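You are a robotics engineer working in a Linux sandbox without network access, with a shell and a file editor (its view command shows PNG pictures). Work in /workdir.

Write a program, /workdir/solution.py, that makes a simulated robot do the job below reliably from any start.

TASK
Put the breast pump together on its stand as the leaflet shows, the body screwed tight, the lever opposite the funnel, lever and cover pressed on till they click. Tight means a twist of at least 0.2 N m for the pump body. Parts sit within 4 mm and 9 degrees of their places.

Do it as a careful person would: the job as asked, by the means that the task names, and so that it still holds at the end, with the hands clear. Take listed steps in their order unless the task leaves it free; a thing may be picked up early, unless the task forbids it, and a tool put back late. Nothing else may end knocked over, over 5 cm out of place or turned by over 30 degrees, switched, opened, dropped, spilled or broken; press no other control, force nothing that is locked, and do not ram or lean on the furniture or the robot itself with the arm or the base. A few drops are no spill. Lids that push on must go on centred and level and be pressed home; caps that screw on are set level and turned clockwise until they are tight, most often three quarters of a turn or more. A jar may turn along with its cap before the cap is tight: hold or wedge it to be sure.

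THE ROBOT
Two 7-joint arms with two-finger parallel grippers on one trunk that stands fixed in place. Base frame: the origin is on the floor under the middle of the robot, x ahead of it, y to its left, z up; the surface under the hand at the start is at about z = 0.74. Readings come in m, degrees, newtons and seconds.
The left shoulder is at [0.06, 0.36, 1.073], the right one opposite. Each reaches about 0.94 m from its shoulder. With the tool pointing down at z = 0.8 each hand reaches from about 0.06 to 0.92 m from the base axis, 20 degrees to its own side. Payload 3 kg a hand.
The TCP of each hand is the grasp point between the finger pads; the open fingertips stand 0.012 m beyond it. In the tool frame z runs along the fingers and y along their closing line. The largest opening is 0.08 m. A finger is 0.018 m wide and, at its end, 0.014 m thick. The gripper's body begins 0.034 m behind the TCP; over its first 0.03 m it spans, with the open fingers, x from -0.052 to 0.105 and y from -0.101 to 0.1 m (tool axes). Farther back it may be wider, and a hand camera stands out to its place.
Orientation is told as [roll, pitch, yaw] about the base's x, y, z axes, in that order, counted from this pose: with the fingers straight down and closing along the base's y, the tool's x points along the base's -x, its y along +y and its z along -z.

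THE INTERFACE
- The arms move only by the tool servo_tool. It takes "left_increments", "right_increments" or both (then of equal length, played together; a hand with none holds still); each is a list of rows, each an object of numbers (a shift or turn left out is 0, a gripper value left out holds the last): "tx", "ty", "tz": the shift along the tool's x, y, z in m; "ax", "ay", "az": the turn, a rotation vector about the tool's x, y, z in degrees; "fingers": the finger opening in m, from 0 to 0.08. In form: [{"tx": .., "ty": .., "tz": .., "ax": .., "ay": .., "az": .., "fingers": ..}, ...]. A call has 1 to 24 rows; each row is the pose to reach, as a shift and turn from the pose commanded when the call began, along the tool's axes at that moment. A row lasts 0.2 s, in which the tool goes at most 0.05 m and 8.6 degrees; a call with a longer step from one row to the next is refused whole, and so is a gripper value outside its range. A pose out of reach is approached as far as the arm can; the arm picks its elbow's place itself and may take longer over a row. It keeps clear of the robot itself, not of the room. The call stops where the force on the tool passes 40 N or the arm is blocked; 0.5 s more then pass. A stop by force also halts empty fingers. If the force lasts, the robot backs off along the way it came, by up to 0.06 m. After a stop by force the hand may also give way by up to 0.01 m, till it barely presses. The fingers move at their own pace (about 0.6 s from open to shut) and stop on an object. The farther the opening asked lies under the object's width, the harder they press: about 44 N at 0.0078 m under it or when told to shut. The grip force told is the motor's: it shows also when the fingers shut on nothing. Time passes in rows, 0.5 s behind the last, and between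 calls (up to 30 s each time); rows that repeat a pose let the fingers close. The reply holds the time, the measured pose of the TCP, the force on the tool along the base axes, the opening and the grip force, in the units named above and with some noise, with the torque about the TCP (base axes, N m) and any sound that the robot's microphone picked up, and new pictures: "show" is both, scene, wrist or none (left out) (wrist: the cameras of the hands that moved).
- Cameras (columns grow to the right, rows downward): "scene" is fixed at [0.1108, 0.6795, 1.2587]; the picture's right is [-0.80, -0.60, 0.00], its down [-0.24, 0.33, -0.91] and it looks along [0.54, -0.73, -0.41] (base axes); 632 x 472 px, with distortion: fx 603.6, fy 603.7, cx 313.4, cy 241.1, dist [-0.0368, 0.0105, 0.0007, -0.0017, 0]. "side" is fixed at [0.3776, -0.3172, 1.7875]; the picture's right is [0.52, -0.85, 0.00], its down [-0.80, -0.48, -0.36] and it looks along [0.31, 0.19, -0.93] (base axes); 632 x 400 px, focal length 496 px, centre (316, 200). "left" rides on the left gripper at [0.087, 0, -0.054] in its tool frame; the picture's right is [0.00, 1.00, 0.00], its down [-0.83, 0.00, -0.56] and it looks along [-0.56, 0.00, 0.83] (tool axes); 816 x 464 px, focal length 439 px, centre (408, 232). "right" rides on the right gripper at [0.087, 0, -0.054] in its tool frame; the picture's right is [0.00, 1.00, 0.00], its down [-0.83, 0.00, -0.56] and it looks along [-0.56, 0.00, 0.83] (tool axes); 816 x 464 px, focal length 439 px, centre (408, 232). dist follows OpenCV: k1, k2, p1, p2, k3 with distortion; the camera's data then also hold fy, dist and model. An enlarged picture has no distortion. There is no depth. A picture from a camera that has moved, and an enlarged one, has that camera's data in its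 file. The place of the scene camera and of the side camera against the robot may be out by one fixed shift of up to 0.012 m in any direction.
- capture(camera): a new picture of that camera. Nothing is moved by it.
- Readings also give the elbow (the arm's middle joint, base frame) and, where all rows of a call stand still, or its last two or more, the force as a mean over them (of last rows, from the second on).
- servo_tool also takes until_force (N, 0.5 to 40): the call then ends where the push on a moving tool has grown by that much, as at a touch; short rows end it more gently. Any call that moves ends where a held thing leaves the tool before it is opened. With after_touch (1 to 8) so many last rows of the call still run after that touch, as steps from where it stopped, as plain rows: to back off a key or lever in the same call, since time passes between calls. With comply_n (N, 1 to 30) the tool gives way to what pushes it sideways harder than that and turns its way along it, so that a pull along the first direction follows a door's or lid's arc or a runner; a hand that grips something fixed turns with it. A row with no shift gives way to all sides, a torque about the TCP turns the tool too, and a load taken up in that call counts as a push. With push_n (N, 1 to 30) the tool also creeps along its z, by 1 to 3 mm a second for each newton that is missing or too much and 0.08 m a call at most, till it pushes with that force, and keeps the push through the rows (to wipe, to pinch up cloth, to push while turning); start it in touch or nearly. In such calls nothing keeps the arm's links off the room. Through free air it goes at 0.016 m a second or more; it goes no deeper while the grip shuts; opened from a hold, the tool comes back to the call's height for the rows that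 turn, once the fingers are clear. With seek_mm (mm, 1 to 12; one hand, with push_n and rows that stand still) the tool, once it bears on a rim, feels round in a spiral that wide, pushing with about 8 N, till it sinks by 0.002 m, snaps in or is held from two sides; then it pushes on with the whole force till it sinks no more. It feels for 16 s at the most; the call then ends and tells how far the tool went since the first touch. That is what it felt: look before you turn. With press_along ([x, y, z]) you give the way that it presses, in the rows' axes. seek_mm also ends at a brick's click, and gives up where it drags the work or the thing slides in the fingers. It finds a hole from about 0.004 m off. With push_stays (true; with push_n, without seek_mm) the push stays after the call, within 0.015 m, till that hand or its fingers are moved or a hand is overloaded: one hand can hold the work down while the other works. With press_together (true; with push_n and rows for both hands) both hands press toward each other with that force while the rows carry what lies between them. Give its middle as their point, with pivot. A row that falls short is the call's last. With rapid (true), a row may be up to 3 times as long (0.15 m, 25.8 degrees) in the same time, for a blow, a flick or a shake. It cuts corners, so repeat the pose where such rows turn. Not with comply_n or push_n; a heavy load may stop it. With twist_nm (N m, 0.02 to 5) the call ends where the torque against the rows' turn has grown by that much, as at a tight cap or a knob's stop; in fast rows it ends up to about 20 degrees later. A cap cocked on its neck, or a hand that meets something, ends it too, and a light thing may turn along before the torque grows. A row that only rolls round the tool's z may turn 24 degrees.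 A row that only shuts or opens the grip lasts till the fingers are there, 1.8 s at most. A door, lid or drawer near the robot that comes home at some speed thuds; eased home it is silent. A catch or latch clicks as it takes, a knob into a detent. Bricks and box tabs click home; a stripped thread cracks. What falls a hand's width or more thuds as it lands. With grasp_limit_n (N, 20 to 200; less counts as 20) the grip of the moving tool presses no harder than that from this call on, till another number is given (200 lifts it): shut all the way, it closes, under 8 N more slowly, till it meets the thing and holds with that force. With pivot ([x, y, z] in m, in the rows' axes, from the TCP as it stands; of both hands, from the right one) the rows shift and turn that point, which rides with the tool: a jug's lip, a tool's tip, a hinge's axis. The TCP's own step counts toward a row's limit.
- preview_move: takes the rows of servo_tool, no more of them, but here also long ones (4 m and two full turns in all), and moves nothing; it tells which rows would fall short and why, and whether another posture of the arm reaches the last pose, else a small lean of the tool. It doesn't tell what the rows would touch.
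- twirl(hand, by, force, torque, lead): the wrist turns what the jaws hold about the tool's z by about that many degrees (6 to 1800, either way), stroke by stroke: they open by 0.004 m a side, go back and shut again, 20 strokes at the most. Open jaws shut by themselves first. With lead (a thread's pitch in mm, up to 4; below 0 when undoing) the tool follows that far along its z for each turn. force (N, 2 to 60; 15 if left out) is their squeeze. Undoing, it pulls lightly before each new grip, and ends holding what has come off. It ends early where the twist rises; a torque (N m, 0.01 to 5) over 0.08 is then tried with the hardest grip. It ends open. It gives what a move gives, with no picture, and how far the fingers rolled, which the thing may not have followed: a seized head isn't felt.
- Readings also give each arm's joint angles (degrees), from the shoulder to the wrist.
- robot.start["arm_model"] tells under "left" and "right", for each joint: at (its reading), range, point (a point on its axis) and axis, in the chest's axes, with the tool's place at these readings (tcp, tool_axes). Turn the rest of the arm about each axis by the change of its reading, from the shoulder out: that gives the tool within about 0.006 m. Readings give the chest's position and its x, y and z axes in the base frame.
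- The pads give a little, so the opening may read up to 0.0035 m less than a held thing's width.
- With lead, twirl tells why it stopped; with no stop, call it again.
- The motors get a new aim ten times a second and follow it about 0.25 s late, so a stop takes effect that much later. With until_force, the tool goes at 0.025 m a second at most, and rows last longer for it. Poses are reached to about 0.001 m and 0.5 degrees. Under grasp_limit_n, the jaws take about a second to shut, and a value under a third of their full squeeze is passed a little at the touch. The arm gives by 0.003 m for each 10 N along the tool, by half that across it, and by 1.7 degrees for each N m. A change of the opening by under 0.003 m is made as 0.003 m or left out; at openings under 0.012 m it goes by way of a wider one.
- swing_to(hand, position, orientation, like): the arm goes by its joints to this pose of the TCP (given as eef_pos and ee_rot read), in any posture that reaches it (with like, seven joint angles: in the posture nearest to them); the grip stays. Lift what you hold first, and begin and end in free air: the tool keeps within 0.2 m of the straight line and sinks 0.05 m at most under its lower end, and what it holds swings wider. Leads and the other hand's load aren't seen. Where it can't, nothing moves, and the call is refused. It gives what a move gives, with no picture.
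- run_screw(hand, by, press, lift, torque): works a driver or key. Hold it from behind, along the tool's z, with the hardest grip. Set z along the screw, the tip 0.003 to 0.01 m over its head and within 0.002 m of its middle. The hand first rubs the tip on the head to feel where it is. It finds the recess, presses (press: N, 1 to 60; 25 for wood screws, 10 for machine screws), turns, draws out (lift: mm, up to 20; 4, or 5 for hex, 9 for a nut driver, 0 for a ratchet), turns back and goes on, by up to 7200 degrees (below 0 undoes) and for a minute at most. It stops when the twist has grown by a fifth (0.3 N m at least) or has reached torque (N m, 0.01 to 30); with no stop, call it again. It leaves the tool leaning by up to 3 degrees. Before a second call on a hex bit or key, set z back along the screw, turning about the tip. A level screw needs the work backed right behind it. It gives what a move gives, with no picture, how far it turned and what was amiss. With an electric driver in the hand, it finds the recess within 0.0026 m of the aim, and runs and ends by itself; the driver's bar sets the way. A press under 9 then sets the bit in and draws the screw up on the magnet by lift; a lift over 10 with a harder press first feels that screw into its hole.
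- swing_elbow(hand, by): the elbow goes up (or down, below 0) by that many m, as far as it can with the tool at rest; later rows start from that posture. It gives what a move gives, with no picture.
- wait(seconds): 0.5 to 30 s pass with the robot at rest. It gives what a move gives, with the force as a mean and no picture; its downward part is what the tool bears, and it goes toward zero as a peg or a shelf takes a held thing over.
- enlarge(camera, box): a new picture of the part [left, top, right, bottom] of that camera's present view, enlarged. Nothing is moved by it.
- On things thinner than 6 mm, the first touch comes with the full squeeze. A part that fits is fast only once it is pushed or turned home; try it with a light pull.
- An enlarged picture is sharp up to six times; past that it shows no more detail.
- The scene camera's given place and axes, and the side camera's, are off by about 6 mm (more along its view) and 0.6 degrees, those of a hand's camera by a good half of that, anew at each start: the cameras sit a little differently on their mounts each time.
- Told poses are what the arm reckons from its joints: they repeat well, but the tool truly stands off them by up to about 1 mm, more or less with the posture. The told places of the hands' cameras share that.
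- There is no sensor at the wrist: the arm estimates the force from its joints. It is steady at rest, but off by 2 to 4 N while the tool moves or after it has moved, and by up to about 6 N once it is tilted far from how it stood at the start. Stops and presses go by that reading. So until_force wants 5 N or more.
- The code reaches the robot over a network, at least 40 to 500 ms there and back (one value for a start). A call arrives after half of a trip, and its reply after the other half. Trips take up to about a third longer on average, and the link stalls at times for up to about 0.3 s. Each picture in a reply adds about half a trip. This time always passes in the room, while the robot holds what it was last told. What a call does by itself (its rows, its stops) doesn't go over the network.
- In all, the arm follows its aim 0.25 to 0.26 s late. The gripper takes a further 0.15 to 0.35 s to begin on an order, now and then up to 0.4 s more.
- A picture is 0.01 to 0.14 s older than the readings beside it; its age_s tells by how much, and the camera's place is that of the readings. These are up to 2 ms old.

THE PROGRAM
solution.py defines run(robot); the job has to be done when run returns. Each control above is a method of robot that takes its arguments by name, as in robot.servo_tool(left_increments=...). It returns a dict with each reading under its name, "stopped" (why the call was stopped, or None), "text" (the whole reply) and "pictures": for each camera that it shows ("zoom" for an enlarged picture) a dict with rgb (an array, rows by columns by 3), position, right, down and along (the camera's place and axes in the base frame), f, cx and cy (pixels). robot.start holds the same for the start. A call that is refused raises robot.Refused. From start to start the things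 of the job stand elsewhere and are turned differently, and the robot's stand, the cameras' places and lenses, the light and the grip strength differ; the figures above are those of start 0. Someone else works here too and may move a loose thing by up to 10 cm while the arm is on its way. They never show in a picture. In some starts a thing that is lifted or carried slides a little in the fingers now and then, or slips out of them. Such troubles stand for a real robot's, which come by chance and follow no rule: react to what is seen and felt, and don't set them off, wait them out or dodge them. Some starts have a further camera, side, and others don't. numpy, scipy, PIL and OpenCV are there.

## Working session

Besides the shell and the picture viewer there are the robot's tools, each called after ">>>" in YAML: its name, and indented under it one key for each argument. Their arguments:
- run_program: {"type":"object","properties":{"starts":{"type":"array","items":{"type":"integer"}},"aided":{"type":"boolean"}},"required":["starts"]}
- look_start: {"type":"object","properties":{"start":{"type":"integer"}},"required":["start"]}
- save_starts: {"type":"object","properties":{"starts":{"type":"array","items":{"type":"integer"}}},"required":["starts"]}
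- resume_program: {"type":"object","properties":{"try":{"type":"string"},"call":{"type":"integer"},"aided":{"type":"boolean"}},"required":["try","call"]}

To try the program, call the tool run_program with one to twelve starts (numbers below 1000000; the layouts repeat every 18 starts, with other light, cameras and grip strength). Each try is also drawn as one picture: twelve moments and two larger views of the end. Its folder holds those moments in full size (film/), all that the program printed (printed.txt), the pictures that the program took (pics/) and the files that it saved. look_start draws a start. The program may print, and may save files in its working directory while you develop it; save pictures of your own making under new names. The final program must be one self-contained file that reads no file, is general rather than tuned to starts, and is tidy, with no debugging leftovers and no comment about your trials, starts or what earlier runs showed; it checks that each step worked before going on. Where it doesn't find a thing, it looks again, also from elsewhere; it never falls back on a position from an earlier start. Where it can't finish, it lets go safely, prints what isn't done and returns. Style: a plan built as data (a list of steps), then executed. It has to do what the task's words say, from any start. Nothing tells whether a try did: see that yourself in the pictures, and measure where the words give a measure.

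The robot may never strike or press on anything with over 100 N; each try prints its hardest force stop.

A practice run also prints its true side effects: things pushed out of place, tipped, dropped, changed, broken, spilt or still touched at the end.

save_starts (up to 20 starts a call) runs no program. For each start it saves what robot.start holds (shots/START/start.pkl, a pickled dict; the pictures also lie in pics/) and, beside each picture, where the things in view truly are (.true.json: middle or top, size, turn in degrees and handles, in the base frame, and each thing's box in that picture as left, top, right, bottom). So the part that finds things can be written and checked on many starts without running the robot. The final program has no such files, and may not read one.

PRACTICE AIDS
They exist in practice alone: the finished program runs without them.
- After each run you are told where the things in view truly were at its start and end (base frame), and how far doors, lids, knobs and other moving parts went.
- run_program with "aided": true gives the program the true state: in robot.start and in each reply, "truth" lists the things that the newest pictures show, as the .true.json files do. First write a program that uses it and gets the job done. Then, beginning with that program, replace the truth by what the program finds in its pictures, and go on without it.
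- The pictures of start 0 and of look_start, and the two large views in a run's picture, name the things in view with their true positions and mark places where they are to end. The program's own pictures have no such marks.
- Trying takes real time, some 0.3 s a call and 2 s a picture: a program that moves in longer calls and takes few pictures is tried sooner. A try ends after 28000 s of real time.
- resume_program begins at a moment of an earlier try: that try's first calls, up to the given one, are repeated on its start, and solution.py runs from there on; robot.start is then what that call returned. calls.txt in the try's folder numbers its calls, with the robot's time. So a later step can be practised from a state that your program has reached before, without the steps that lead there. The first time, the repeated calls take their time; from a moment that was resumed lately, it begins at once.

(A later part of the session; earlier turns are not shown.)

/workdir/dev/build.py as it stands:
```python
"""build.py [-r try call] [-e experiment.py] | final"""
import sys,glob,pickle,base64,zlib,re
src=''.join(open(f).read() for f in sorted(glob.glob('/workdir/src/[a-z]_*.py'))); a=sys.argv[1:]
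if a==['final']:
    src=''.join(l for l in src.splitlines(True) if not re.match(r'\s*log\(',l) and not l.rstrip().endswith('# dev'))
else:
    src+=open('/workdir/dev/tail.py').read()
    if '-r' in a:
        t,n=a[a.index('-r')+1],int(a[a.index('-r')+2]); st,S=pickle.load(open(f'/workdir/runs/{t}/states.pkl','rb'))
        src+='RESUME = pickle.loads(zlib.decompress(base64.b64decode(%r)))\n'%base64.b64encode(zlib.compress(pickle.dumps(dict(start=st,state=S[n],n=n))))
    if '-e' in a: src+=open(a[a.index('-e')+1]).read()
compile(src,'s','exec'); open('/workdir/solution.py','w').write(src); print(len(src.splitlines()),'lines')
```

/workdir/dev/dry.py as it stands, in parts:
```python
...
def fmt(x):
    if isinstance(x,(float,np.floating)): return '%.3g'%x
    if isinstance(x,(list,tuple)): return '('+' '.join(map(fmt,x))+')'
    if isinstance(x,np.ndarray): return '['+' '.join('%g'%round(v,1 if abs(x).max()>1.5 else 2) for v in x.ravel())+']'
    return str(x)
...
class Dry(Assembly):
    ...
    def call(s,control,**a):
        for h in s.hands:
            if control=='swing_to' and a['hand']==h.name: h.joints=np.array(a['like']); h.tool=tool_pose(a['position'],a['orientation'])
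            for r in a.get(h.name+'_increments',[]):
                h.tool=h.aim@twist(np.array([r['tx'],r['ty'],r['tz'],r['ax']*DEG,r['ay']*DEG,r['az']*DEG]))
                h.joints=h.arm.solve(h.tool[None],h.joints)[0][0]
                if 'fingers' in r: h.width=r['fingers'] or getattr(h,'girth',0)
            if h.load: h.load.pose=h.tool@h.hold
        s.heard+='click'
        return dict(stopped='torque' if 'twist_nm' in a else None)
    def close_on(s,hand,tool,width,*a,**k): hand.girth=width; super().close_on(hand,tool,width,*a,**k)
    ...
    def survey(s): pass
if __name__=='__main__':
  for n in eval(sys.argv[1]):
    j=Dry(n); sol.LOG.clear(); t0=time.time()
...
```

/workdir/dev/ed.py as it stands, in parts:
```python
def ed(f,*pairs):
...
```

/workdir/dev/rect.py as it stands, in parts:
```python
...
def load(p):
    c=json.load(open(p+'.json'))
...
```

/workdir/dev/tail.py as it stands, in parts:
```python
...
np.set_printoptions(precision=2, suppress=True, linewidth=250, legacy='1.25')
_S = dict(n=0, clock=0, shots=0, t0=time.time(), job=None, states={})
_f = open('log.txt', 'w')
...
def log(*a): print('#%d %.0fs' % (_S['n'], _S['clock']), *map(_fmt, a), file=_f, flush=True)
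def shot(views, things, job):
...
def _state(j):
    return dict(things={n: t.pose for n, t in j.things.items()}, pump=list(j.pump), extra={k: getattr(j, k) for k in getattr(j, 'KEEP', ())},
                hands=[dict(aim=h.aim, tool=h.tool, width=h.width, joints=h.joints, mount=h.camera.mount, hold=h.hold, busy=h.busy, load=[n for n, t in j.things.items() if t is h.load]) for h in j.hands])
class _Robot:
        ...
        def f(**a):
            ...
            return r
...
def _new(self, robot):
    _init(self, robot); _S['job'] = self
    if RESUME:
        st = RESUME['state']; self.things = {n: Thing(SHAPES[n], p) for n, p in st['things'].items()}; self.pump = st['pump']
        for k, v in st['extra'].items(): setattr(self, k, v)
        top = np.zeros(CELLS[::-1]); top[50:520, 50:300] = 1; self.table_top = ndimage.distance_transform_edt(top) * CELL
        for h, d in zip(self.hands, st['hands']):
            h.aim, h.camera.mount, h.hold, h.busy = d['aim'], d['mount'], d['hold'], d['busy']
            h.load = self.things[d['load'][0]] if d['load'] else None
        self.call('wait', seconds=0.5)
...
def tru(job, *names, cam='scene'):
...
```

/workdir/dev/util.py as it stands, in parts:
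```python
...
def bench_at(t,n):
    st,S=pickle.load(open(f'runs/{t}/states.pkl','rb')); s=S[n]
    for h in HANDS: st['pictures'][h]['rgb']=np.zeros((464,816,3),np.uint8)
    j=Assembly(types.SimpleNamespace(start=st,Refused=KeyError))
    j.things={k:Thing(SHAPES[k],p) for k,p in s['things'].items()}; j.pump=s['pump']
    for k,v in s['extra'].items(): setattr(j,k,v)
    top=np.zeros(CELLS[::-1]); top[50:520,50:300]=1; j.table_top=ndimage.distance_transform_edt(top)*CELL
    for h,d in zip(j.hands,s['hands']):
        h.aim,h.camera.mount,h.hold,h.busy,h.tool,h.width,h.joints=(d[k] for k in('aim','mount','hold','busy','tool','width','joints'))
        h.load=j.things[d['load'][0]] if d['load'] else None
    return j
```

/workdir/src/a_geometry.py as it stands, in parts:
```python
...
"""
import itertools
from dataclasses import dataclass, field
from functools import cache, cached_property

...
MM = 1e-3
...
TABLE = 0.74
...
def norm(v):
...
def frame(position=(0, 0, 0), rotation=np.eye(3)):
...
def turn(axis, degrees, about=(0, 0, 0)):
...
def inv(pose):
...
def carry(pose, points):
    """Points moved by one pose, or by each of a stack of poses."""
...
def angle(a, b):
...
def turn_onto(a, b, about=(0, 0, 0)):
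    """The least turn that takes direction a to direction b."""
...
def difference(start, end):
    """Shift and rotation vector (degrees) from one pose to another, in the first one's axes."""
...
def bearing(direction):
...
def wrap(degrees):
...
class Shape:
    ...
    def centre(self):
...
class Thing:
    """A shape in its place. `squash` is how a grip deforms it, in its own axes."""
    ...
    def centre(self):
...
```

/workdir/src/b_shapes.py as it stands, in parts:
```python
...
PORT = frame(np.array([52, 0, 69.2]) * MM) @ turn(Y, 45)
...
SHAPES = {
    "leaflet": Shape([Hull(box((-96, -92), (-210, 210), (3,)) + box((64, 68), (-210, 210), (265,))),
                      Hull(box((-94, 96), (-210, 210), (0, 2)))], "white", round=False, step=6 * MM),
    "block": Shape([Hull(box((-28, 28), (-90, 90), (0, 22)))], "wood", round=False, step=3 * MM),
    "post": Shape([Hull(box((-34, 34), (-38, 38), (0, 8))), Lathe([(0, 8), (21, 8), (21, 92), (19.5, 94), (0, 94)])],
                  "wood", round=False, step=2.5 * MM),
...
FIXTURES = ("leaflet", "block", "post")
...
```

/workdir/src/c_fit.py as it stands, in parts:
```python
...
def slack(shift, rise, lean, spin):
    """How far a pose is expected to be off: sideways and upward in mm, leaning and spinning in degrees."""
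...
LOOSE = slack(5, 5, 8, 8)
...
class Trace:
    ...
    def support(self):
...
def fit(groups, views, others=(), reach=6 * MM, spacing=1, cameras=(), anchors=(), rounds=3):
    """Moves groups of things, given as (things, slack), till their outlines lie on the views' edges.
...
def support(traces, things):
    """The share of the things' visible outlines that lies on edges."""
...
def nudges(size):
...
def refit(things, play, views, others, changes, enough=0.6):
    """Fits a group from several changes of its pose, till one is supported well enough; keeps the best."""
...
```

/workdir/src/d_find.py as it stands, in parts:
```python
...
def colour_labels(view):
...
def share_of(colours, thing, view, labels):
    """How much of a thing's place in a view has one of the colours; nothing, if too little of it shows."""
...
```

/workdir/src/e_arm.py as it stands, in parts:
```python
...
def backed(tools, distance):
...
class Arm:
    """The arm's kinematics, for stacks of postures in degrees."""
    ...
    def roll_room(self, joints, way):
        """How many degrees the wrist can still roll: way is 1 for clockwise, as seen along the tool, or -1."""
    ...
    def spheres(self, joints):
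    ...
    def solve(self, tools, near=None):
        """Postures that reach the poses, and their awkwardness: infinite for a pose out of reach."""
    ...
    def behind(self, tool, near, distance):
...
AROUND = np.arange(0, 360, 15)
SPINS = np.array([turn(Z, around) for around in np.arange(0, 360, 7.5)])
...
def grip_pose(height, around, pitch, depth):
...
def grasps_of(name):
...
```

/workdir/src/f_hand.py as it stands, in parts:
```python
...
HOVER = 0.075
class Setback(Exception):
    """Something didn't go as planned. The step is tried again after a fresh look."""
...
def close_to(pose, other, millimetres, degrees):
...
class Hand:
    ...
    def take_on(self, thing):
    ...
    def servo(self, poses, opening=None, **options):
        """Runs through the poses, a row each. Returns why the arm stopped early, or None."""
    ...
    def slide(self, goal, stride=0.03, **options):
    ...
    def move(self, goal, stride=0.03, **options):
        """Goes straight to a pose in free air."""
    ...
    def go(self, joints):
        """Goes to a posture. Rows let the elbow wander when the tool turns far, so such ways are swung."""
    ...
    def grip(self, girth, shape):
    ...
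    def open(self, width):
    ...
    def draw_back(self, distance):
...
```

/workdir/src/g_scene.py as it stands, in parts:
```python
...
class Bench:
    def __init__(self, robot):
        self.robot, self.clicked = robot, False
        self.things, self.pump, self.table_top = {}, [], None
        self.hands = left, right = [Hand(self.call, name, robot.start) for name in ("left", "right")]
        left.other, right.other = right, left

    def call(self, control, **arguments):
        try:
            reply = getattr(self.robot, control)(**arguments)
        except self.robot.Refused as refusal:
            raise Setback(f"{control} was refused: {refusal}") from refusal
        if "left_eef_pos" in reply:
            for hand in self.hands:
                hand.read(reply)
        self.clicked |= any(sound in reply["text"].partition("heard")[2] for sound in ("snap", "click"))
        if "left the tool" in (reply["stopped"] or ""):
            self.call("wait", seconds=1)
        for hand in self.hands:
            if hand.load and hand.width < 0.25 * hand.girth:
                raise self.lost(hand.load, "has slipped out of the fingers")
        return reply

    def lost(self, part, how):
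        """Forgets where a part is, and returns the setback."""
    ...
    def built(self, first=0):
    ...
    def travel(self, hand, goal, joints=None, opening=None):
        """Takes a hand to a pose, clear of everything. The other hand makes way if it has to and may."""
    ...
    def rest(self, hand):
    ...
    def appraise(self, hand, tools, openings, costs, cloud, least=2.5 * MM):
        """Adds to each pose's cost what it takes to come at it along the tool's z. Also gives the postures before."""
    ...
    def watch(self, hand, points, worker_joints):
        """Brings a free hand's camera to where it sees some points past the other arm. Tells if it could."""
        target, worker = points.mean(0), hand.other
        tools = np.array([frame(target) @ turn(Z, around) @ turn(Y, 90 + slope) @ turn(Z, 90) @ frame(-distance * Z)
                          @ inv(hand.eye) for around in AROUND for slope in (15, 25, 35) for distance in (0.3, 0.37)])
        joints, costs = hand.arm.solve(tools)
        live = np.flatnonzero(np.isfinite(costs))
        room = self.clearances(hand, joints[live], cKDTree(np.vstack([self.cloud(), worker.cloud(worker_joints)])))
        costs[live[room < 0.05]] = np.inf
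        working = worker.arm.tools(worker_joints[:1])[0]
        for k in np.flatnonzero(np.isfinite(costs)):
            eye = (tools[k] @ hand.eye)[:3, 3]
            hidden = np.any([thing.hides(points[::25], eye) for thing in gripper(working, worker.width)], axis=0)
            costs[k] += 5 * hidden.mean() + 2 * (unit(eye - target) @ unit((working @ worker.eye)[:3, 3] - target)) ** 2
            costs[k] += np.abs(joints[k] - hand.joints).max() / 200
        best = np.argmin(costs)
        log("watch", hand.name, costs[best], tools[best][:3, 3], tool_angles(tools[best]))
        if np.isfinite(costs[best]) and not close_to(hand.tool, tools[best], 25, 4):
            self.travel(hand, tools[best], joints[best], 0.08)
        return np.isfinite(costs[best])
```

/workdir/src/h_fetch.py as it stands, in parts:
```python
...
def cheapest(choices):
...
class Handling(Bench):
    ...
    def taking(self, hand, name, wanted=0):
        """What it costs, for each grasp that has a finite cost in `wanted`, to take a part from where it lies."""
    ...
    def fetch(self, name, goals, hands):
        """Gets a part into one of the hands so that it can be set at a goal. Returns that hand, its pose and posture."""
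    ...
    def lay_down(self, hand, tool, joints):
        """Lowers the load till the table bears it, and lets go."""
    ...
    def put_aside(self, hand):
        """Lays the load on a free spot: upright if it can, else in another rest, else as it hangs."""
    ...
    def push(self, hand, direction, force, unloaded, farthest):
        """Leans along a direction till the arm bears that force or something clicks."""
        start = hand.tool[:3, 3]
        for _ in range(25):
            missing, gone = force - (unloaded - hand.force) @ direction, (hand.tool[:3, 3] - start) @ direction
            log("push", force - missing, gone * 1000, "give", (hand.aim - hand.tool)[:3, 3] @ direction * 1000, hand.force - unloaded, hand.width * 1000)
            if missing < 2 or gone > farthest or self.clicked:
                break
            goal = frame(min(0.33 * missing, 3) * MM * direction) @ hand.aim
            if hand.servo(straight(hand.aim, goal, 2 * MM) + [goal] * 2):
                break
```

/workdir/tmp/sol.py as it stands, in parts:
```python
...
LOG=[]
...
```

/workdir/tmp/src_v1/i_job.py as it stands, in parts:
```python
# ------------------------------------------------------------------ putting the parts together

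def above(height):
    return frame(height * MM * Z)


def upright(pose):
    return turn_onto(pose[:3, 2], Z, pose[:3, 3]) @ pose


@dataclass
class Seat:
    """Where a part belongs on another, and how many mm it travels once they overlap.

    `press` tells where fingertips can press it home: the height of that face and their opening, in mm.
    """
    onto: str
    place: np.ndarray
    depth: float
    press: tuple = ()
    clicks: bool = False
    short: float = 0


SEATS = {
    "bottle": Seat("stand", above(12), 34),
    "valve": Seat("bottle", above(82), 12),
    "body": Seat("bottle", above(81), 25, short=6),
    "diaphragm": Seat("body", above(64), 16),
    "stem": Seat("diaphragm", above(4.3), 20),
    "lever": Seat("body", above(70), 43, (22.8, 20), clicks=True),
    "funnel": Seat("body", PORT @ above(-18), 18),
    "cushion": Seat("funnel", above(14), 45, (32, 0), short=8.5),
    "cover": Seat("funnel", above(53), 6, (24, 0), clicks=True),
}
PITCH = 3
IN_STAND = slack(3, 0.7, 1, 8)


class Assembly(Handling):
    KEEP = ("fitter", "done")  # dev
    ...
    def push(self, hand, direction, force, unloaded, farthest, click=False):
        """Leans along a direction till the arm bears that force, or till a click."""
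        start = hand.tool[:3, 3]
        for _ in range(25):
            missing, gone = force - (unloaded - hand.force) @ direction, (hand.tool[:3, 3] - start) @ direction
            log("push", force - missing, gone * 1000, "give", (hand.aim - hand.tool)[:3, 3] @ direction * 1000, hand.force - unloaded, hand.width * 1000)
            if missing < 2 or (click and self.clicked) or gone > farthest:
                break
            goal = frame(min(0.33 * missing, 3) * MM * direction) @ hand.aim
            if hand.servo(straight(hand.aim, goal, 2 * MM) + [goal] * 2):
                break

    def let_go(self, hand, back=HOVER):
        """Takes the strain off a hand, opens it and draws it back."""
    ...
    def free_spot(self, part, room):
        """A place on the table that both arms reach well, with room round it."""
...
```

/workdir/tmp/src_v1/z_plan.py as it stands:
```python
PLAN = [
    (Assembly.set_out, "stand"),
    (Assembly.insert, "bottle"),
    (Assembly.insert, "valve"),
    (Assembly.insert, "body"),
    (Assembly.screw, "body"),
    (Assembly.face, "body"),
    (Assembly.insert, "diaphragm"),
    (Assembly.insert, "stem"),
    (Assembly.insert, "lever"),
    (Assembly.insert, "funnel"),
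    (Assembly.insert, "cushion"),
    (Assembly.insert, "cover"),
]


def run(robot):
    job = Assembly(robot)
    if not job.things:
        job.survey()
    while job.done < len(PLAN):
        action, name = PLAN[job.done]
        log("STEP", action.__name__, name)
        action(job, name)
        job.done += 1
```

```bash
cd /workdir/dev && python3 - <<'E'
from ed import ed
ed('g','self.robot, self.clicked = robot, False','self.robot, self.clicks = robot, 0','self.clicked |= any','self.clicks += any')
ed('h','''        start = hand.tool[:3, 3]
        for _ in range(25):''','''        start, clicks = hand.tool[:3, 3], self.clicks
        for _ in range(25):''','or self.clicked:','or self.clicks > clicks:')
open('/workdir/src/i_job.py','w').write('''# ------------------------------------------------------------------ putting the parts together

def above(height):
    return frame(height * MM * Z)


def upright(pose):
    return turn_onto(pose[:3, 2], Z, pose[:3, 3]) @ pose


@dataclass
class Seat:
    """Where a part belongs on another, in mm.

    The part travels `depth` once the two overlap, and is let go `short` of its place. Fingertips that are
    `span` apart can press on its face at the height `top`.
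    """
    onto: str
    place: np.ndarray
    depth: float
    top: float
    span: float = 0
    short: float = 0
    thread: float = 0
    clicks: bool = False
    keyed: bool = False
    slanted: bool = False


SEATS = {
    "bottle": Seat("stand", above(12), 34, 94, span=20),
    "valve": Seat("bottle", above(82), 12, 24),
    "body": Seat("bottle", above(81), 25, 80, span=26, short=6, thread=7),
    "diaphragm": Seat("body", above(64), 16, 24, span=26),
    "stem": Seat("diaphragm", above(4.3), 20, 45.7),
    "lever": Seat("body", above(70), 43, 22.8, span=20, clicks=True, keyed=True),
    "funnel": Seat("body", PORT @ above(-18), 18, 59, span=40, slanted=True),
    "cushion": Seat("funnel", above(14), 45, 44, span=36, short=7, slanted=True),
    "cover": Seat("funnel", above(53), 6, 24, clicks=True, slanted=True),
}
SAG = frame(np.array([1.3, 0, 19.1]) * MM) @ turn(Y, 5.5) @ above(-18)  # the funnel's play in the port
PITCH = 3
IN_STAND = slack(3, 0.7, 1, 8)
ON_SEAT = slack(2, 3, 3, 8)
LIGHT_PUSH, FIRM_PUSH, TIGHT = 6, 32, 0.6


class Assembly(Handling):
    def __init__(self, robot):
        self.fitter = None
        super().__init__(robot)

    def set_out(self, name):
        """Sets the stand where both hands can work on it."""
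        if name not in self.things:
            raise Setback(f"the {name} isn't found")
        part = self.things[name]
        goal = self.free_spot(part)
        log("spot", goal[:3, 3], part.centre)
        if norm((goal - part.pose)[:3, 3]) > 5 * MM or part.pose[2, 2] < 0.99:
            hand, tool, joints = self.fetch(name, goal @ SPINS, self.hands)
            self.lay_down(hand, tool, joints)
            self.inspect(hand, part)
        if part.pose[2, 2] < 0.99:
            raise Setback(f"the {name} isn't upright")
        part.pose = frame(np.r_[part.centre[:2], TABLE])
        self.pump.append(name)

    # -------------------------------------------------------------- measuring at the pump

    def column(self):
        """What stands in the stand, from the top down and put back at its known height; or else the stand."""
        column = self.built(1)[::-1]
        for thing in column:
            thing.pose = frame((TABLE + SEATS["bottle"].place[2, 3] - column[-1].pose[2, 3]) * Z) @ thing.pose
        return column or self.built()

    def goal(self, name, out=0):
        return self.things[SEATS[name].onto].pose @ SEATS[name].place @ above(out)

    def home(self, name):
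        """Where a part comes to rest once it is let go."""
        return self.goal(name) @ (SAG if name == "funnel" else above(SEATS[name].thread * (name not in self.pump)))

    def offset(self, name, place):
        """How far a part is above a place and beside it, in mm, and by how many degrees it is askew."""
        pose = inv(place) @ self.things[name].pose
        askew = norm(difference(np.eye(4), pose)[1]) if SEATS[name].keyed else angle(pose[:3, 2], Z)
        return np.array([pose[2, 3] / MM, norm(pose[:2, 3]) / MM, askew])

    def within(self, name, out, beside, askew):
        return (np.abs(self.offset(name, self.home(name))) < (out, beside, askew)).all()

    def locate_pump(self, column, views):
        spins = [turn(Z, spin, column[-1].centre) for spin in ((0, 8, -8, 18, -18) if "body" in self.pump else (0,))]
        found = refit(column, IN_STAND, views, self.things.values(), spins + nudges(4 * MM)[1:], enough=0.66)
        if found < 0.33:
            log("lost", found, shot(views, column, self))
            raise Setback("the pump isn't where it was")

    def measure(self, hands, focus):
        """Fits the first hand's load and the pump to close views from the hands."""
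        part, column = hands[0].load, self.column()
        points = np.vstack([thing.points for thing in column])
        views = self.close_views(hands, np.vstack([points[norm(points - focus) < 0.07], part.points]))
        was, hold = column[0].pose, hands[0].hold  # dev
        self.check_load(hands[0], views)
        self.locate_pump(column, views)
        traces = fit([([part], LOOSE), (column, IN_STAND)], views, self.things.values(), 2 * MM, rounds=2)
        log("measure", support(traces, [part]), support(traces, column), "pump", (column[0].pose - was)[:3, 3] * 1000, difference(was, column[0].pose)[1], angle(column[-1].pose[:3, 2], Z), "hold", (inv(hands[0].tool) @ part.pose - hold)[:3, 3] * 1000, shot(views, [part] + column, self))
        hands[0].take_on(part)

    def review(self, name, hands):
        """Measures how a part sits on the pump."""
        part, column = self.things[name], [thing for thing in self.column() if thing is not self.things[name]]
        if name not in self.pump:
            part.pose = frame(self.home(name)[:3, 3], (turn_onto(part.pose[:3, 2], self.home(name)[:3, 2]) @ part.pose)[:3, :3])
        views = self.close_views(hands, np.vstack([part.points, self.things[SEATS[name].onto].points]))
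        self.locate_pump([part] + column if name in self.pump else column, views)
        astray = [above(out) for out in (0, 4, -4, 9)]
        astray += [turn(Z, spin) for spin in ([] if part.shape.round else sorted(wrap(AROUND[1:]), key=abs))]
        astray += [above(tilt / 2) @ turn(axis, tilt, part.shape.centre) for tilt in (14, 28) for axis in (X, Y, -X, -Y)]
        found = refit([part], ON_SEAT, views, self.things.values(), part.pose @ np.array(astray) @ inv(part.pose), 0.5)
        traces = fit([([part], ON_SEAT), (column, IN_STAND)], views, self.things.values(), 2 * MM, rounds=2)
        pale = part.shape.colour != "white" and share_of(["table", "white"], part, views[0], colour_labels(views[0])) > 0.85
        log("review", name, found, support(traces, column), self.offset(name, self.home(name)), share_of(["table", "white"], part, views[0], colour_labels(views[0])), shot(views, [part] + column, self))
        tru(self, name, SEATS[name].onto)  # dev
        if found < 0.3 or pale:
            raise self.lost(part, "isn't on the pump")

    # -------------------------------------------------------------- fitting a part

    def insert(self, name):
        """Puts a part in its place. One that isn't seen on the table may have fallen into it."""
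        self.things.setdefault(name, Thing(SHAPES[name], self.home(name)))
        seat, hands = SEATS[name], [self.fitter] if SEATS[name].slanted else self.hands
        if self.holder() or not self.within(name, 14, 5, 15):
            hand = self.put_in(name, hands)
        else:
            hand, tool, joints = self.pressing(name, hands)
            self.travel(hand, backed(tool, HOVER), joints, 0.08)
        for presses in range(3):
            self.review(name, self.onlookers(hand, self.things[name].points, hand.joints[None]))
            if seat.clicks:
                home = self.within(name, 4, 4, 9) if self.clicks else presses == 2 and self.within(name, 1.2, 2.5, 7)
            else:
                home = self.within(name, 3 if seat.thread else 2.3, 2.5, 5.5)
            if home:
                self.pump.append(name)
                self.clicks = 0
                return
            if presses == 2 or not self.within(name, 14, 5, 15):
                raise Setback(f"the {name} doesn't sit right")
            self.press(name, hand)

    def onlookers(self, hand, points, postures):
        hand.busy = True
        return [hand] + [hand.other] * self.watch(hand.other, points, postures)

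    def put_in(self, name, hands):
        """Fetches a part, lines it up with its seat, puts it in and lets go. Returns the hand that did it."""
        part, seat = self.things[name], SEATS[name]
        hand, tool, joints = self.fetch(name, self.goal(name, seat.short) @ SPINS[:1 if seat.keyed else None], hands)
        axis = self.goal(name)[:3, 2]
        line = np.array([frame((out - seat.short) * MM * axis) @ tool for out in (seat.depth + 18, 0, seat.depth + 50)])
        postures = hand.arm.solve(line, joints)[0]
        self.travel(hand, line[2], postures[2])
        if seat.slanted:
            self.back_up(hand)
        hands = [hand] if seat.slanted else self.onlookers(hand, carry(self.goal(name, seat.depth / 2), part.shape.points), postures)
        hand.move(line[0])
        self.line_up(name, hands)

        def remaining():
            return self.offset(name, self.goal(name, seat.short))[0] * MM

        axis, unloaded, self.clicks = self.goal(name)[:3, 2], hand.force, 0
        hand.slide(frame(-remaining() * axis) @ hand.aim, 4 * MM, until_force=15)
        if not self.clicks:
            force, beyond = (FIRM_PUSH, 8 * MM) if seat.clicks else (LIGHT_PUSH, 3 * MM)
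            self.push(hand, -axis, force, unloaded, remaining() + beyond)
        log("pushed", self.clicks, self.offset(name, self.goal(name, seat.short)))
        if not self.clicks:
            hand.slide(hand.tool, 3 * MM)
            self.measure(hands, part.centre)
            log("seen", self.offset(name, self.goal(name, seat.short)))
            if remaining() > 6 * MM:
                hand.slide(frame((seat.depth + 10) * MM * axis) @ hand.aim, 5 * MM)
                raise Setback(f"the {name} caught on its way in")
        hand.let_go()
        if seat.slanted:
            self.unbrace(hand.other)
        return hand

    def line_up(self, name, hands):
        """Brings the held part before its seat, till the pictures show it in line."""
        part, hand, out = self.things[name], hands[0], SEATS[name].depth + 7
        for lap in range(5):
            self.measure(hands, self.goal(name, out)[:3, 3])
            goal = self.goal(name, out)
            if not SEATS[name].keyed:
                goal = frame(goal[:3, 3], (turn_onto(part.pose[:3, 2], goal[:3, 2]) @ part.pose)[:3, :3])
            log("line up", difference(part.pose, goal)[0] * 1000, difference(part.pose, goal)[1])
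            settled = lap and close_to(part.pose, goal, 1.5, 2)
            if not close_to(part.pose, goal, 30, 15):
                break
            hand.move(goal @ inv(part.pose) @ hand.aim, 6 * MM)
            if settled:
                return
        raise Setback(f"the {name} can't be lined up")

    def pressing(self, name, hands):
        """The hand, pose and posture before it that best put the fingertips just over a part."""
        seat, part = SEATS[name], self.things[name]
        proud = carry(inv(self.home(name)), part.points)[:, 2].max() / MM
        tools = self.home(name) @ SPINS @ grip_pose(max(proud, seat.top) + 4, 0, 0, 12)
        choices = []
        for hand in hands:
            joints, costs = self.appraise(hand, tools, seat.span * MM, np.zeros(len(tools)), self.cloud(part), 0)
            choices += zip(costs + np.abs(joints - hand.joints).max(1) / 100, itertools.repeat(hand), tools, joints)
        cost, *best = cheapest(choices)
        if not np.isfinite(cost):
            raise Setback(f"the {name} can't be reached")
        return best

    def press(self, name, hand):
        """Presses a part home with the fingertips."""
        seat, (hand, tool, joints) = SEATS[name], self.pressing(name, [hand])
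        self.travel(hand, backed(tool, 0.04), joints, seat.span * MM)
        if seat.slanted:
            self.back_up(hand)
        unloaded = hand.force
        hand.slide(tool, 5 * MM, until_force=15)
        self.push(hand, tool[:3, 2], FIRM_PUSH if seat.clicks else LIGHT_PUSH + 2, unloaded, 0.022)
        hand.draw_back(HOVER)
        if seat.slanted:
            self.unbrace(hand.other)

    # -------------------------------------------------------------- holding the bottle and turning the body

    def side_holds(self, hand, bearings, cloud):
        """Poses that hold the bottle from the side, pointing along the bearings; their postures and costs."""
        bottle = self.things["bottle"].pose
        base = frame(bottle[:3, 3]) @ turn_onto(Z, bottle[:3, 2])
        tools = np.array([base @ grip_pose(60, around, -63, 8) for around in bearings])
        return tools, *self.appraise(hand, tools, 0.07, np.zeros(len(tools)), cloud)

    def brace(self, hand, bearings):
        tools, joints, costs = self.side_holds(hand, bearings, self.cloud(*self.built()))
        cost, tool, joints = cheapest(zip(costs, tools, joints))
        log("brace", hand.name, bearings[np.argmin(costs)], cost)
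        if not np.isfinite(cost):
            raise Setback("there is no room to hold the bottle")
        hand.other.busy = True
        self.travel(hand, *hand.arm.behind(tool, joints, 0.16), 0.07)
        self.close_on(hand, tool, 0.053, SHAPES["bottle"])
        hand.busy = True

    def back_up(self, hand):
        """Has the other hand hold the bottle, with a finger behind it, while this one works on the port."""
        self.brace(hand.other, self.port_bearing() + np.array([-100, -90, 90, 100]))

    def unbrace(self, hand):
        hand.let_go(0.16, 0.071)

    def grip_ring(self, hand, way, arounds=(0, 180)):
        """Takes the body from above, so that the wrist has the most room to turn that way: 1 is clockwise."""
        body = self.things["body"]
        if hand.load:
            hand.let_go(0.05)
        grasps = np.array([grip_pose(66, around, 0, 3.5) for around in arounds])
        joints, costs = hand.arm.solve(body.pose @ grasps)
        k = np.argmax(np.where(np.isfinite(costs), hand.arm.roll_room(joints, way), -1))
        self.travel(hand, backed(body.pose @ grasps[k], 0.05), joints[k], 0.064)
        self.review("body", [hand])
        self.close_on(hand, upright(body.pose @ above(66)) @ above(-66) @ grasps[k], 0.05, body.shape)
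        hand.take_on(body)

    def stroke(self, hand, degrees, press=False, step=12, **options):
        """Rolls the hand clockwise; with press, it leans on the thread and follows it down."""
        rolls = np.linspace(0, degrees, int(abs(degrees) / step) + 2)
        sinks = (2 + rolls * PITCH / 360) * press
        return hand.servo([above(-sink) @ hand.aim @ turn(Z, roll) for roll, sink in zip(rolls, sinks)], **options)

    def turn_body(self, hand, degrees, press=False):
        way = np.sign(degrees)
        while degrees * way > 3:
            if not hand.load or hand.arm.roll_room(hand.joints, way) < min(abs(degrees), 100):
                self.grip_ring(hand, way)
            part = way * np.clip(hand.arm.roll_room(hand.joints, way), 3, abs(degrees))
            self.stroke(hand, part, press)
            log("stroke", part, hand.force, hand.torque, hand.joints)
            degrees -= part

    def port_bearing(self):
        return bearing(self.things["body"].pose[:3, 0])

    def screw(self, name):
        """Runs the body down its thread, then holds the bottle and tightens it."""
        body, choices = self.things[name], []
        for holder in self.hands:
            costs = self.side_holds(holder, AROUND, self.cloud(*self.built()))[2]
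            starts = np.array([frame(body.pose[:3, 3]) @ grip_pose(66, around + 225, 0, 3.5) for around in AROUND])
            joints, awkward = holder.other.arm.solve(starts)
            costs += awkward + np.maximum(70 - holder.other.arm.roll_room(joints, 1), 0) / 10
            choices += [(cost, holder, around) for cost, around in zip(costs, AROUND)]
        cost, holder, around = cheapest(choices)
        hand, least = holder.other, max(self.offset(name, self.goal(name))[0] - 0.5, 0) * 360 / PITCH
        log("screw", cost, holder.name, around, least)
        self.travel(holder, self.rest(holder))
        self.turn_body(hand, least + (self.port_bearing() - least - around - 45) % 360, press=True)
        self.grip_ring(hand, 1, [180])
        self.brace(holder, [around])
        self.tighten(hand, holder)
        self.unbrace(holder)
        hand.let_go(0.05)
        self.review(name, self.onlookers(hand, body.points, hand.joints[None]))
        if not self.within(name, 2, 2, 4):
            raise Setback(f"the {name} hasn't gone down its thread")

    def tighten(self, hand, holder):
        """Turns till the twist has stopped three strokes in a row. To go back, the bottle is let turn along."""
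        start, stops = hand.aim, 0
        for _ in range(40):
            room = min(90 - difference(start, hand.aim)[1][2], hand.arm.roll_room(hand.joints, 1))
            if room < 15:
                holder.open(0.062)
                hand.slide(start)
                holder.grip(0.053, SHAPES["bottle"])
                continue
            stops = stops + 1 if self.stroke(hand, room, step=3, twist_nm=TIGHT) else 0
            log("tighten", stops, difference(start, hand.tool)[1], hand.torque, holder.torque)
            if stops == 3:
                return
        raise Setback("the body doesn't get tight")

    def face(self, name):
        """Turns the pump in its stand so that one hand can work on the port while the other holds the bottle."""
        body, choices = self.things[name], []
        cloud = self.cloud(*(thing for part, thing in self.things.items() if part not in (*FIXTURES, "cushion", "cover")))
        for hand in self.hands:
            tools, holding, costs = self.side_holds(hand.other, AROUND, cloud)
            holders = hand.other.arm.spheres(hand.other.arm.solve(tools, holding)[0])
            far = sum(not np.isfinite(self.taking(hand, part, grasps_of(part).seating)[1].min())
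                      for part, seat in SEATS.items() if seat.slanted and part in self.things)
            for k, side in itertools.product(np.flatnonzero(np.isfinite(costs)), (-95, 95)):
                port = frame(body.pose[:3, 3]) @ turn(Z, AROUND[k] + side) @ PORT
                tools = np.array([port @ grip_pose(50, around, 0, 0) for around in AROUND[::3]])
                joints, awkward = hand.arm.solve(tools)
                awkward += hand.arm.solve(backed(tools, 0.1), joints)[1]
                gaps = norm(hand.arm.spheres(joints)[:, :, None] - holders[k]) - Arm.RADII - Arm.RADII[:, None]
                awkward += 3 * np.exp(-gaps.min((1, 2)) / 0.02)
                choices.append((costs[k] + np.sort(awkward)[1] / 2 + 3 * far, hand, AROUND[k] + side))
        cost, self.fitter, around = cheapest(choices)
        log("face", cost, self.fitter.name, around, self.port_bearing())
        hand = min(self.hands, key=lambda hand: norm(hand.tool[:3, 3] - body.centre))
        self.travel(hand.other, self.rest(hand.other))
        self.turn_body(hand, wrap(self.port_bearing() - around))
        if hand.load:
            hand.let_go()
            self.review(name, [hand])

    # -------------------------------------------------------------- after a setback, and at the end

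    def step_back(self):
        """Lets go of the pump and draws both hands back. A part that is carried stays in its hand."""
        for hand in sorted(self.hands, key=lambda hand: hand.load is not None):
            hand.slide(hand.tool, 5 * MM)
            if hand.girth and (hand.load is None or hand.load in self.built()):
                hand.let_go(0.12, 0.07)
            else:
                hand.draw_back(0.06)

    def take_stock(self):
        """Frees the hands and finds everything anew."""
        if self.holder():
            self.put_aside(self.holder())
        self.survey()

    def clear_away(self):
        if self.holder():
            self.put_aside(self.holder())
        for hand in self.hands:
            self.travel(hand, self.rest(hand))


''')
open('/workdir/src/z_plan.py','w').write('''PLAN = [
    (Assembly.set_out, "stand"),
    (Assembly.insert, "bottle"),
    (Assembly.insert, "valve"),
    (Assembly.insert, "body"),
    (Assembly.screw, "body"),
    (Assembly.face, "body"),
    (Assembly.insert, "diaphragm"),
    (Assembly.insert, "stem"),
    (Assembly.insert, "lever"),
    (Assembly.insert, "funnel"),
    (Assembly.insert, "cushion"),
    (Assembly.insert, "cover"),
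]
ATTEMPTS = 7


def carry_out(job, action, name):
    """Tries a step till it works, with a fresh look after each setback. Tells whether it did."""
    for attempt in range(ATTEMPTS):
        try:
            for hand in job.hands:
                hand.busy = False
            if attempt:
                job.step_back()
            if not job.things or (attempt and not (job.holder() and attempt % 2)):
                job.take_stock()
            log("STEP", action.__name__, name, attempt)
            action(job, name)
            return True
        except Setback as setback:
            log("SETBACK", setback)
            print(f"{action.__name__} {name}: {setback}")
    return False


def run(robot):
    job = Assembly(robot)
    for number, (action, name) in enumerate(PLAN):
        if number < _S["done"]: continue  # dev
        _S["done"] = number  # dev
        if not carry_out(job, action, name):
            print("Not done:", ", ".join(f"{action.__name__} {name}" for action, name in PLAN[number:]))
            with suppress(Setback):
                job.step_back()
            break
    else:
        print("The pump is put together.")
    with suppress(Setback):
        job.clear_away()
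''')
ed('a','''import itertools
''','''import itertools
from contextlib import suppress
''')
ed('g','return np.isfinite(costs[best])','return bool(np.isfinite(costs[best]))')
ed('tail.py','''extra={k: getattr(j, k) for k in getattr(j, 'KEEP', ())}''','''extra=dict(done=_S['done'], fitter=j.fitter and j.fitter.name, clicks=j.clicks)''','n=0, clock=0,','n=0, done=0, clock=0,',
'busy=h.busy,','busy=h.busy, girth=h.girth,',
'''        for k, v in st['extra'].items(): setattr(self, k, v)
''','''        _S['done'] = st['extra']['done']; self.fitter = self.hands[st['extra']['fitter'] == 'right']; self.clicks = st['extra'].get('clicks', 0)
''','''            h.load = self''','''            h.girth = d.get('girth', 0); h.load = self''')
ed('util.py','''    for k,v in s['extra'].items(): setattr(j,k,v)
''','''    j.fitter=j.hands[s['extra']['fitter']=='right']
''','''        h.load=j.things''','''        h.girth=d.get('girth',0); h.load=j.things''')
ed('dry.py',('''                if 'fingers' in r''','''if __name__'''),'''                if 'fingers' in r: h.width=r['fingers'] or h.girth
            if h.load: h.load.pose=h.tool@h.hold
        s.clicks=1
        return dict(stopped='torque' if 'twist_nm' in a else None)
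    def inspect(s,*a): return True
    def close_views(s,*a): return []
    def check_load(s,*a): return 1
    def measure(s,*a): pass
    def review(s,name,*a):
        p,h=s.things[name],s.home(name); p.pose=frame(h[:3,3],(turn_onto(p.pose[:3,2],h[:3,2])@p.pose)[:3,:3])
    def push(s,*a,**k): pass
    def survey(s): pass
def play(j,n):
    sol.LOG.clear(); t0=time.time(); p='stand'
    try:
        for a,p in [('set_out','stand')]+[('insert',p) for p in ('bottle','valve','body')]+[('screw','body'),('face','body')]+[('insert',p) for p in ('diaphragm','stem','lever','funnel','cushion','cover')]:
            for h in j.hands: h.busy=False
            getattr(j,a)(p)
        res='ok'
    except Setback as e: res='FAIL %s %s %s'%(p,e,[f.name for f in traceback.extract_tb(e.__traceback__)][1:])
    out=[]
    for l in sol.LOG:
        if l[0]=='fetch': out.append('%s:%s%.0f'%(l[1][:3],l[2][0],l[3]))
        elif l[0] in('screw','face'): out.append('%s:%s%.0f@%d'%(l[0],l[2][0],l[1],l[3]))
        elif l[0]=='aside': out.append('ASIDE%.0f'%l[1])
        elif l[0]=='spot': out.append(fmt(l[1][:2]))
        elif l[0]=='meeting': out.append('m')
        elif l[0]=='watch' and not np.isfinite(l[2]): out.append('NOWATCH')
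    print(n,res,*out,'%.0fs'%(time.time()-t0),flush=True)
''',('''  for n in eval''',None),'''  for n in eval(sys.argv[1]): play(Dry(n),n)
''')
E
cd .. && (python3 dev/dry.py 'range(0,18,2)' > tmp/d0.txt 2>&1 & python3 dev/dry.py 'range(1,18,2)' > tmp/d1.txt 2>&1; wait); cat tmp/d0.txt tmp/d1.txt
```

```text
0 ok [0.44 -0.04] sta:l0 bot:l0 val:r2 bod:r5 m screw:l2@210 face:l2@55 dia:l1 ste:r0 lev:r8 m fun:l1 cus:l1 cov:l1 31s
2 ok [0.49 0.1] bot:l0 val:l0 bod:l5 m screw:l2@210 face:l2@40 dia:r0 ste:r0 lev:l7 m fun:l1 cus:l1 cov:l1 23s
4 ok [0.61 0.12] sta:l0 bot:r1 val:l1 bod:l8 m screw:r2@90 face:l2@215 dia:r0 ste:l0 lev:r6 m fun:l1 cus:l3 cov:l1 25s
6 ok [0.5 -0.12] sta:l0 bot:l0 val:l1 bod:l0 screw:l2@225 face:l2@70 dia:l0 ste:l1 lev:r8 m fun:l1 cus:l1 cov:l1 20s
8 ok [0.48 0.05] bot:l1 val:r0 bod:l5 m screw:l2@240 face:l2@40 dia:r0 ste:r1 lev:r7 m fun:l1 cus:l1 cov:l2 23s
10 ok [0.59 0.07] sta:l0 bot:l0 val:l0 bod:r5 m screw:l2@225 face:l2@215 dia:r0 ste:r0 lev:r7 m fun:l1 cus:l1 cov:l2 27s
12 ok [0.62 0.09] sta:l0 bot:l0 val:l0 bod:r7 m screw:l2@240 face:l2@215 dia:l0 ste:r1 lev:r7 m fun:l2 cus:l1 cov:l1 25s
14 ok [0.58 -0.15] sta:r0 bot:r0 val:l2 bod:l5 m screw:l2@240 face:l4@200 dia:r0 ste:l1 lev:r7 m fun:l1 cus:l2 cov:l1 28s
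16 ok [0.39 0.03] sta:r1 bot:r0 val:r1 bod:l8 m screw:l2@165 face:l2@55 dia:r1 ste:r0 lev:r8 m fun:l1 cus:l1 cov:l2 30s
1 ok [0.45 -0.12] sta:l0 bot:l0 val:l1 bod:r6 m screw:r2@135 face:l2@40 dia:l0 ste:l0 lev:r11 m fun:l1 cus:l2 cov:l1 34s
3 ok [0.57 -0.13] sta:l0 bot:r0 val:r0 bod:l5 m screw:l2@240 face:l2@215 dia:l2 ste:r2 lev:r8 m fun:l1 cus:l1 cov:l1 25s
5 ok [0.41 -0.01] sta:l1 bot:r0 val:l1 bod:r5 m screw:l2@210 face:l2@55 dia:l1 ste:l0 lev:r8 m fun:l1 cus:l1 cov:l1 25s
7 ok [0.5 -0.13] sta:l0 bot:r0 val:l1 bod:l6 m screw:l2@225 face:l2@55 dia:l1 ste:l0 lev:r9 m fun:l1 cus:l1 cov:l1 23s
9 ok [0.45 -0.02] sta:r1 bot:r2 val:l0 bod:l12 m screw:l2@225 face:l2@55 dia:l0 ste:l1 lev:r6 m fun:l1 cus:l1 cov:l1 24s
11 ok [0.52 0.11] sta:l0 bot:r0 val:l1 bod:l6 m screw:l2@210 face:l2@40 dia:l1 ste:r1 lev:r11 m fun:l0 cus:l1 cov:l1 25s
13 ok [0.39 0] sta:l1 bot:l1 val:l1 bod:l5 m screw:l2@180 face:l2@40 dia:l1 ste:l1 lev:r8 m fun:l1 cus:l2 cov:l1 27s
15 ok [0.65 -0.04] sta:r0 bot:l0 val:l0 bod:l5 m screw:l2@240 face:l2@200 dia:r0 ste:r0 lev:r7 m fun:l1 cus:l1 cov:l1 31s
17 ok [0.45 -0.14] sta:l0 bot:l0 val:l0 bod:l6 m screw:r2@135 face:l2@55 dia:l1 ste:l1 lev:r7 m fun:l1 cus:l1 cov:l1 29s
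```

```bash
cd /workdir && python3 dev/build.py && cat > dev/sum.sh <<'E'
#!/bin/bash
for d in $(ls -d /workdir/runs/$1_start* | sort -t t -k3 -n); do echo "== $(basename $d) $(grep -c STEP $d/log.txt) $(tail -1 $d/log.txt)"; grep -B${2:-0} "SETBACK\|Error" $d/log.txt | cut -c1-200 | head -${3:-8}; done
E
chmod +x dev/sum.sh
```

```text
2014 lines
```

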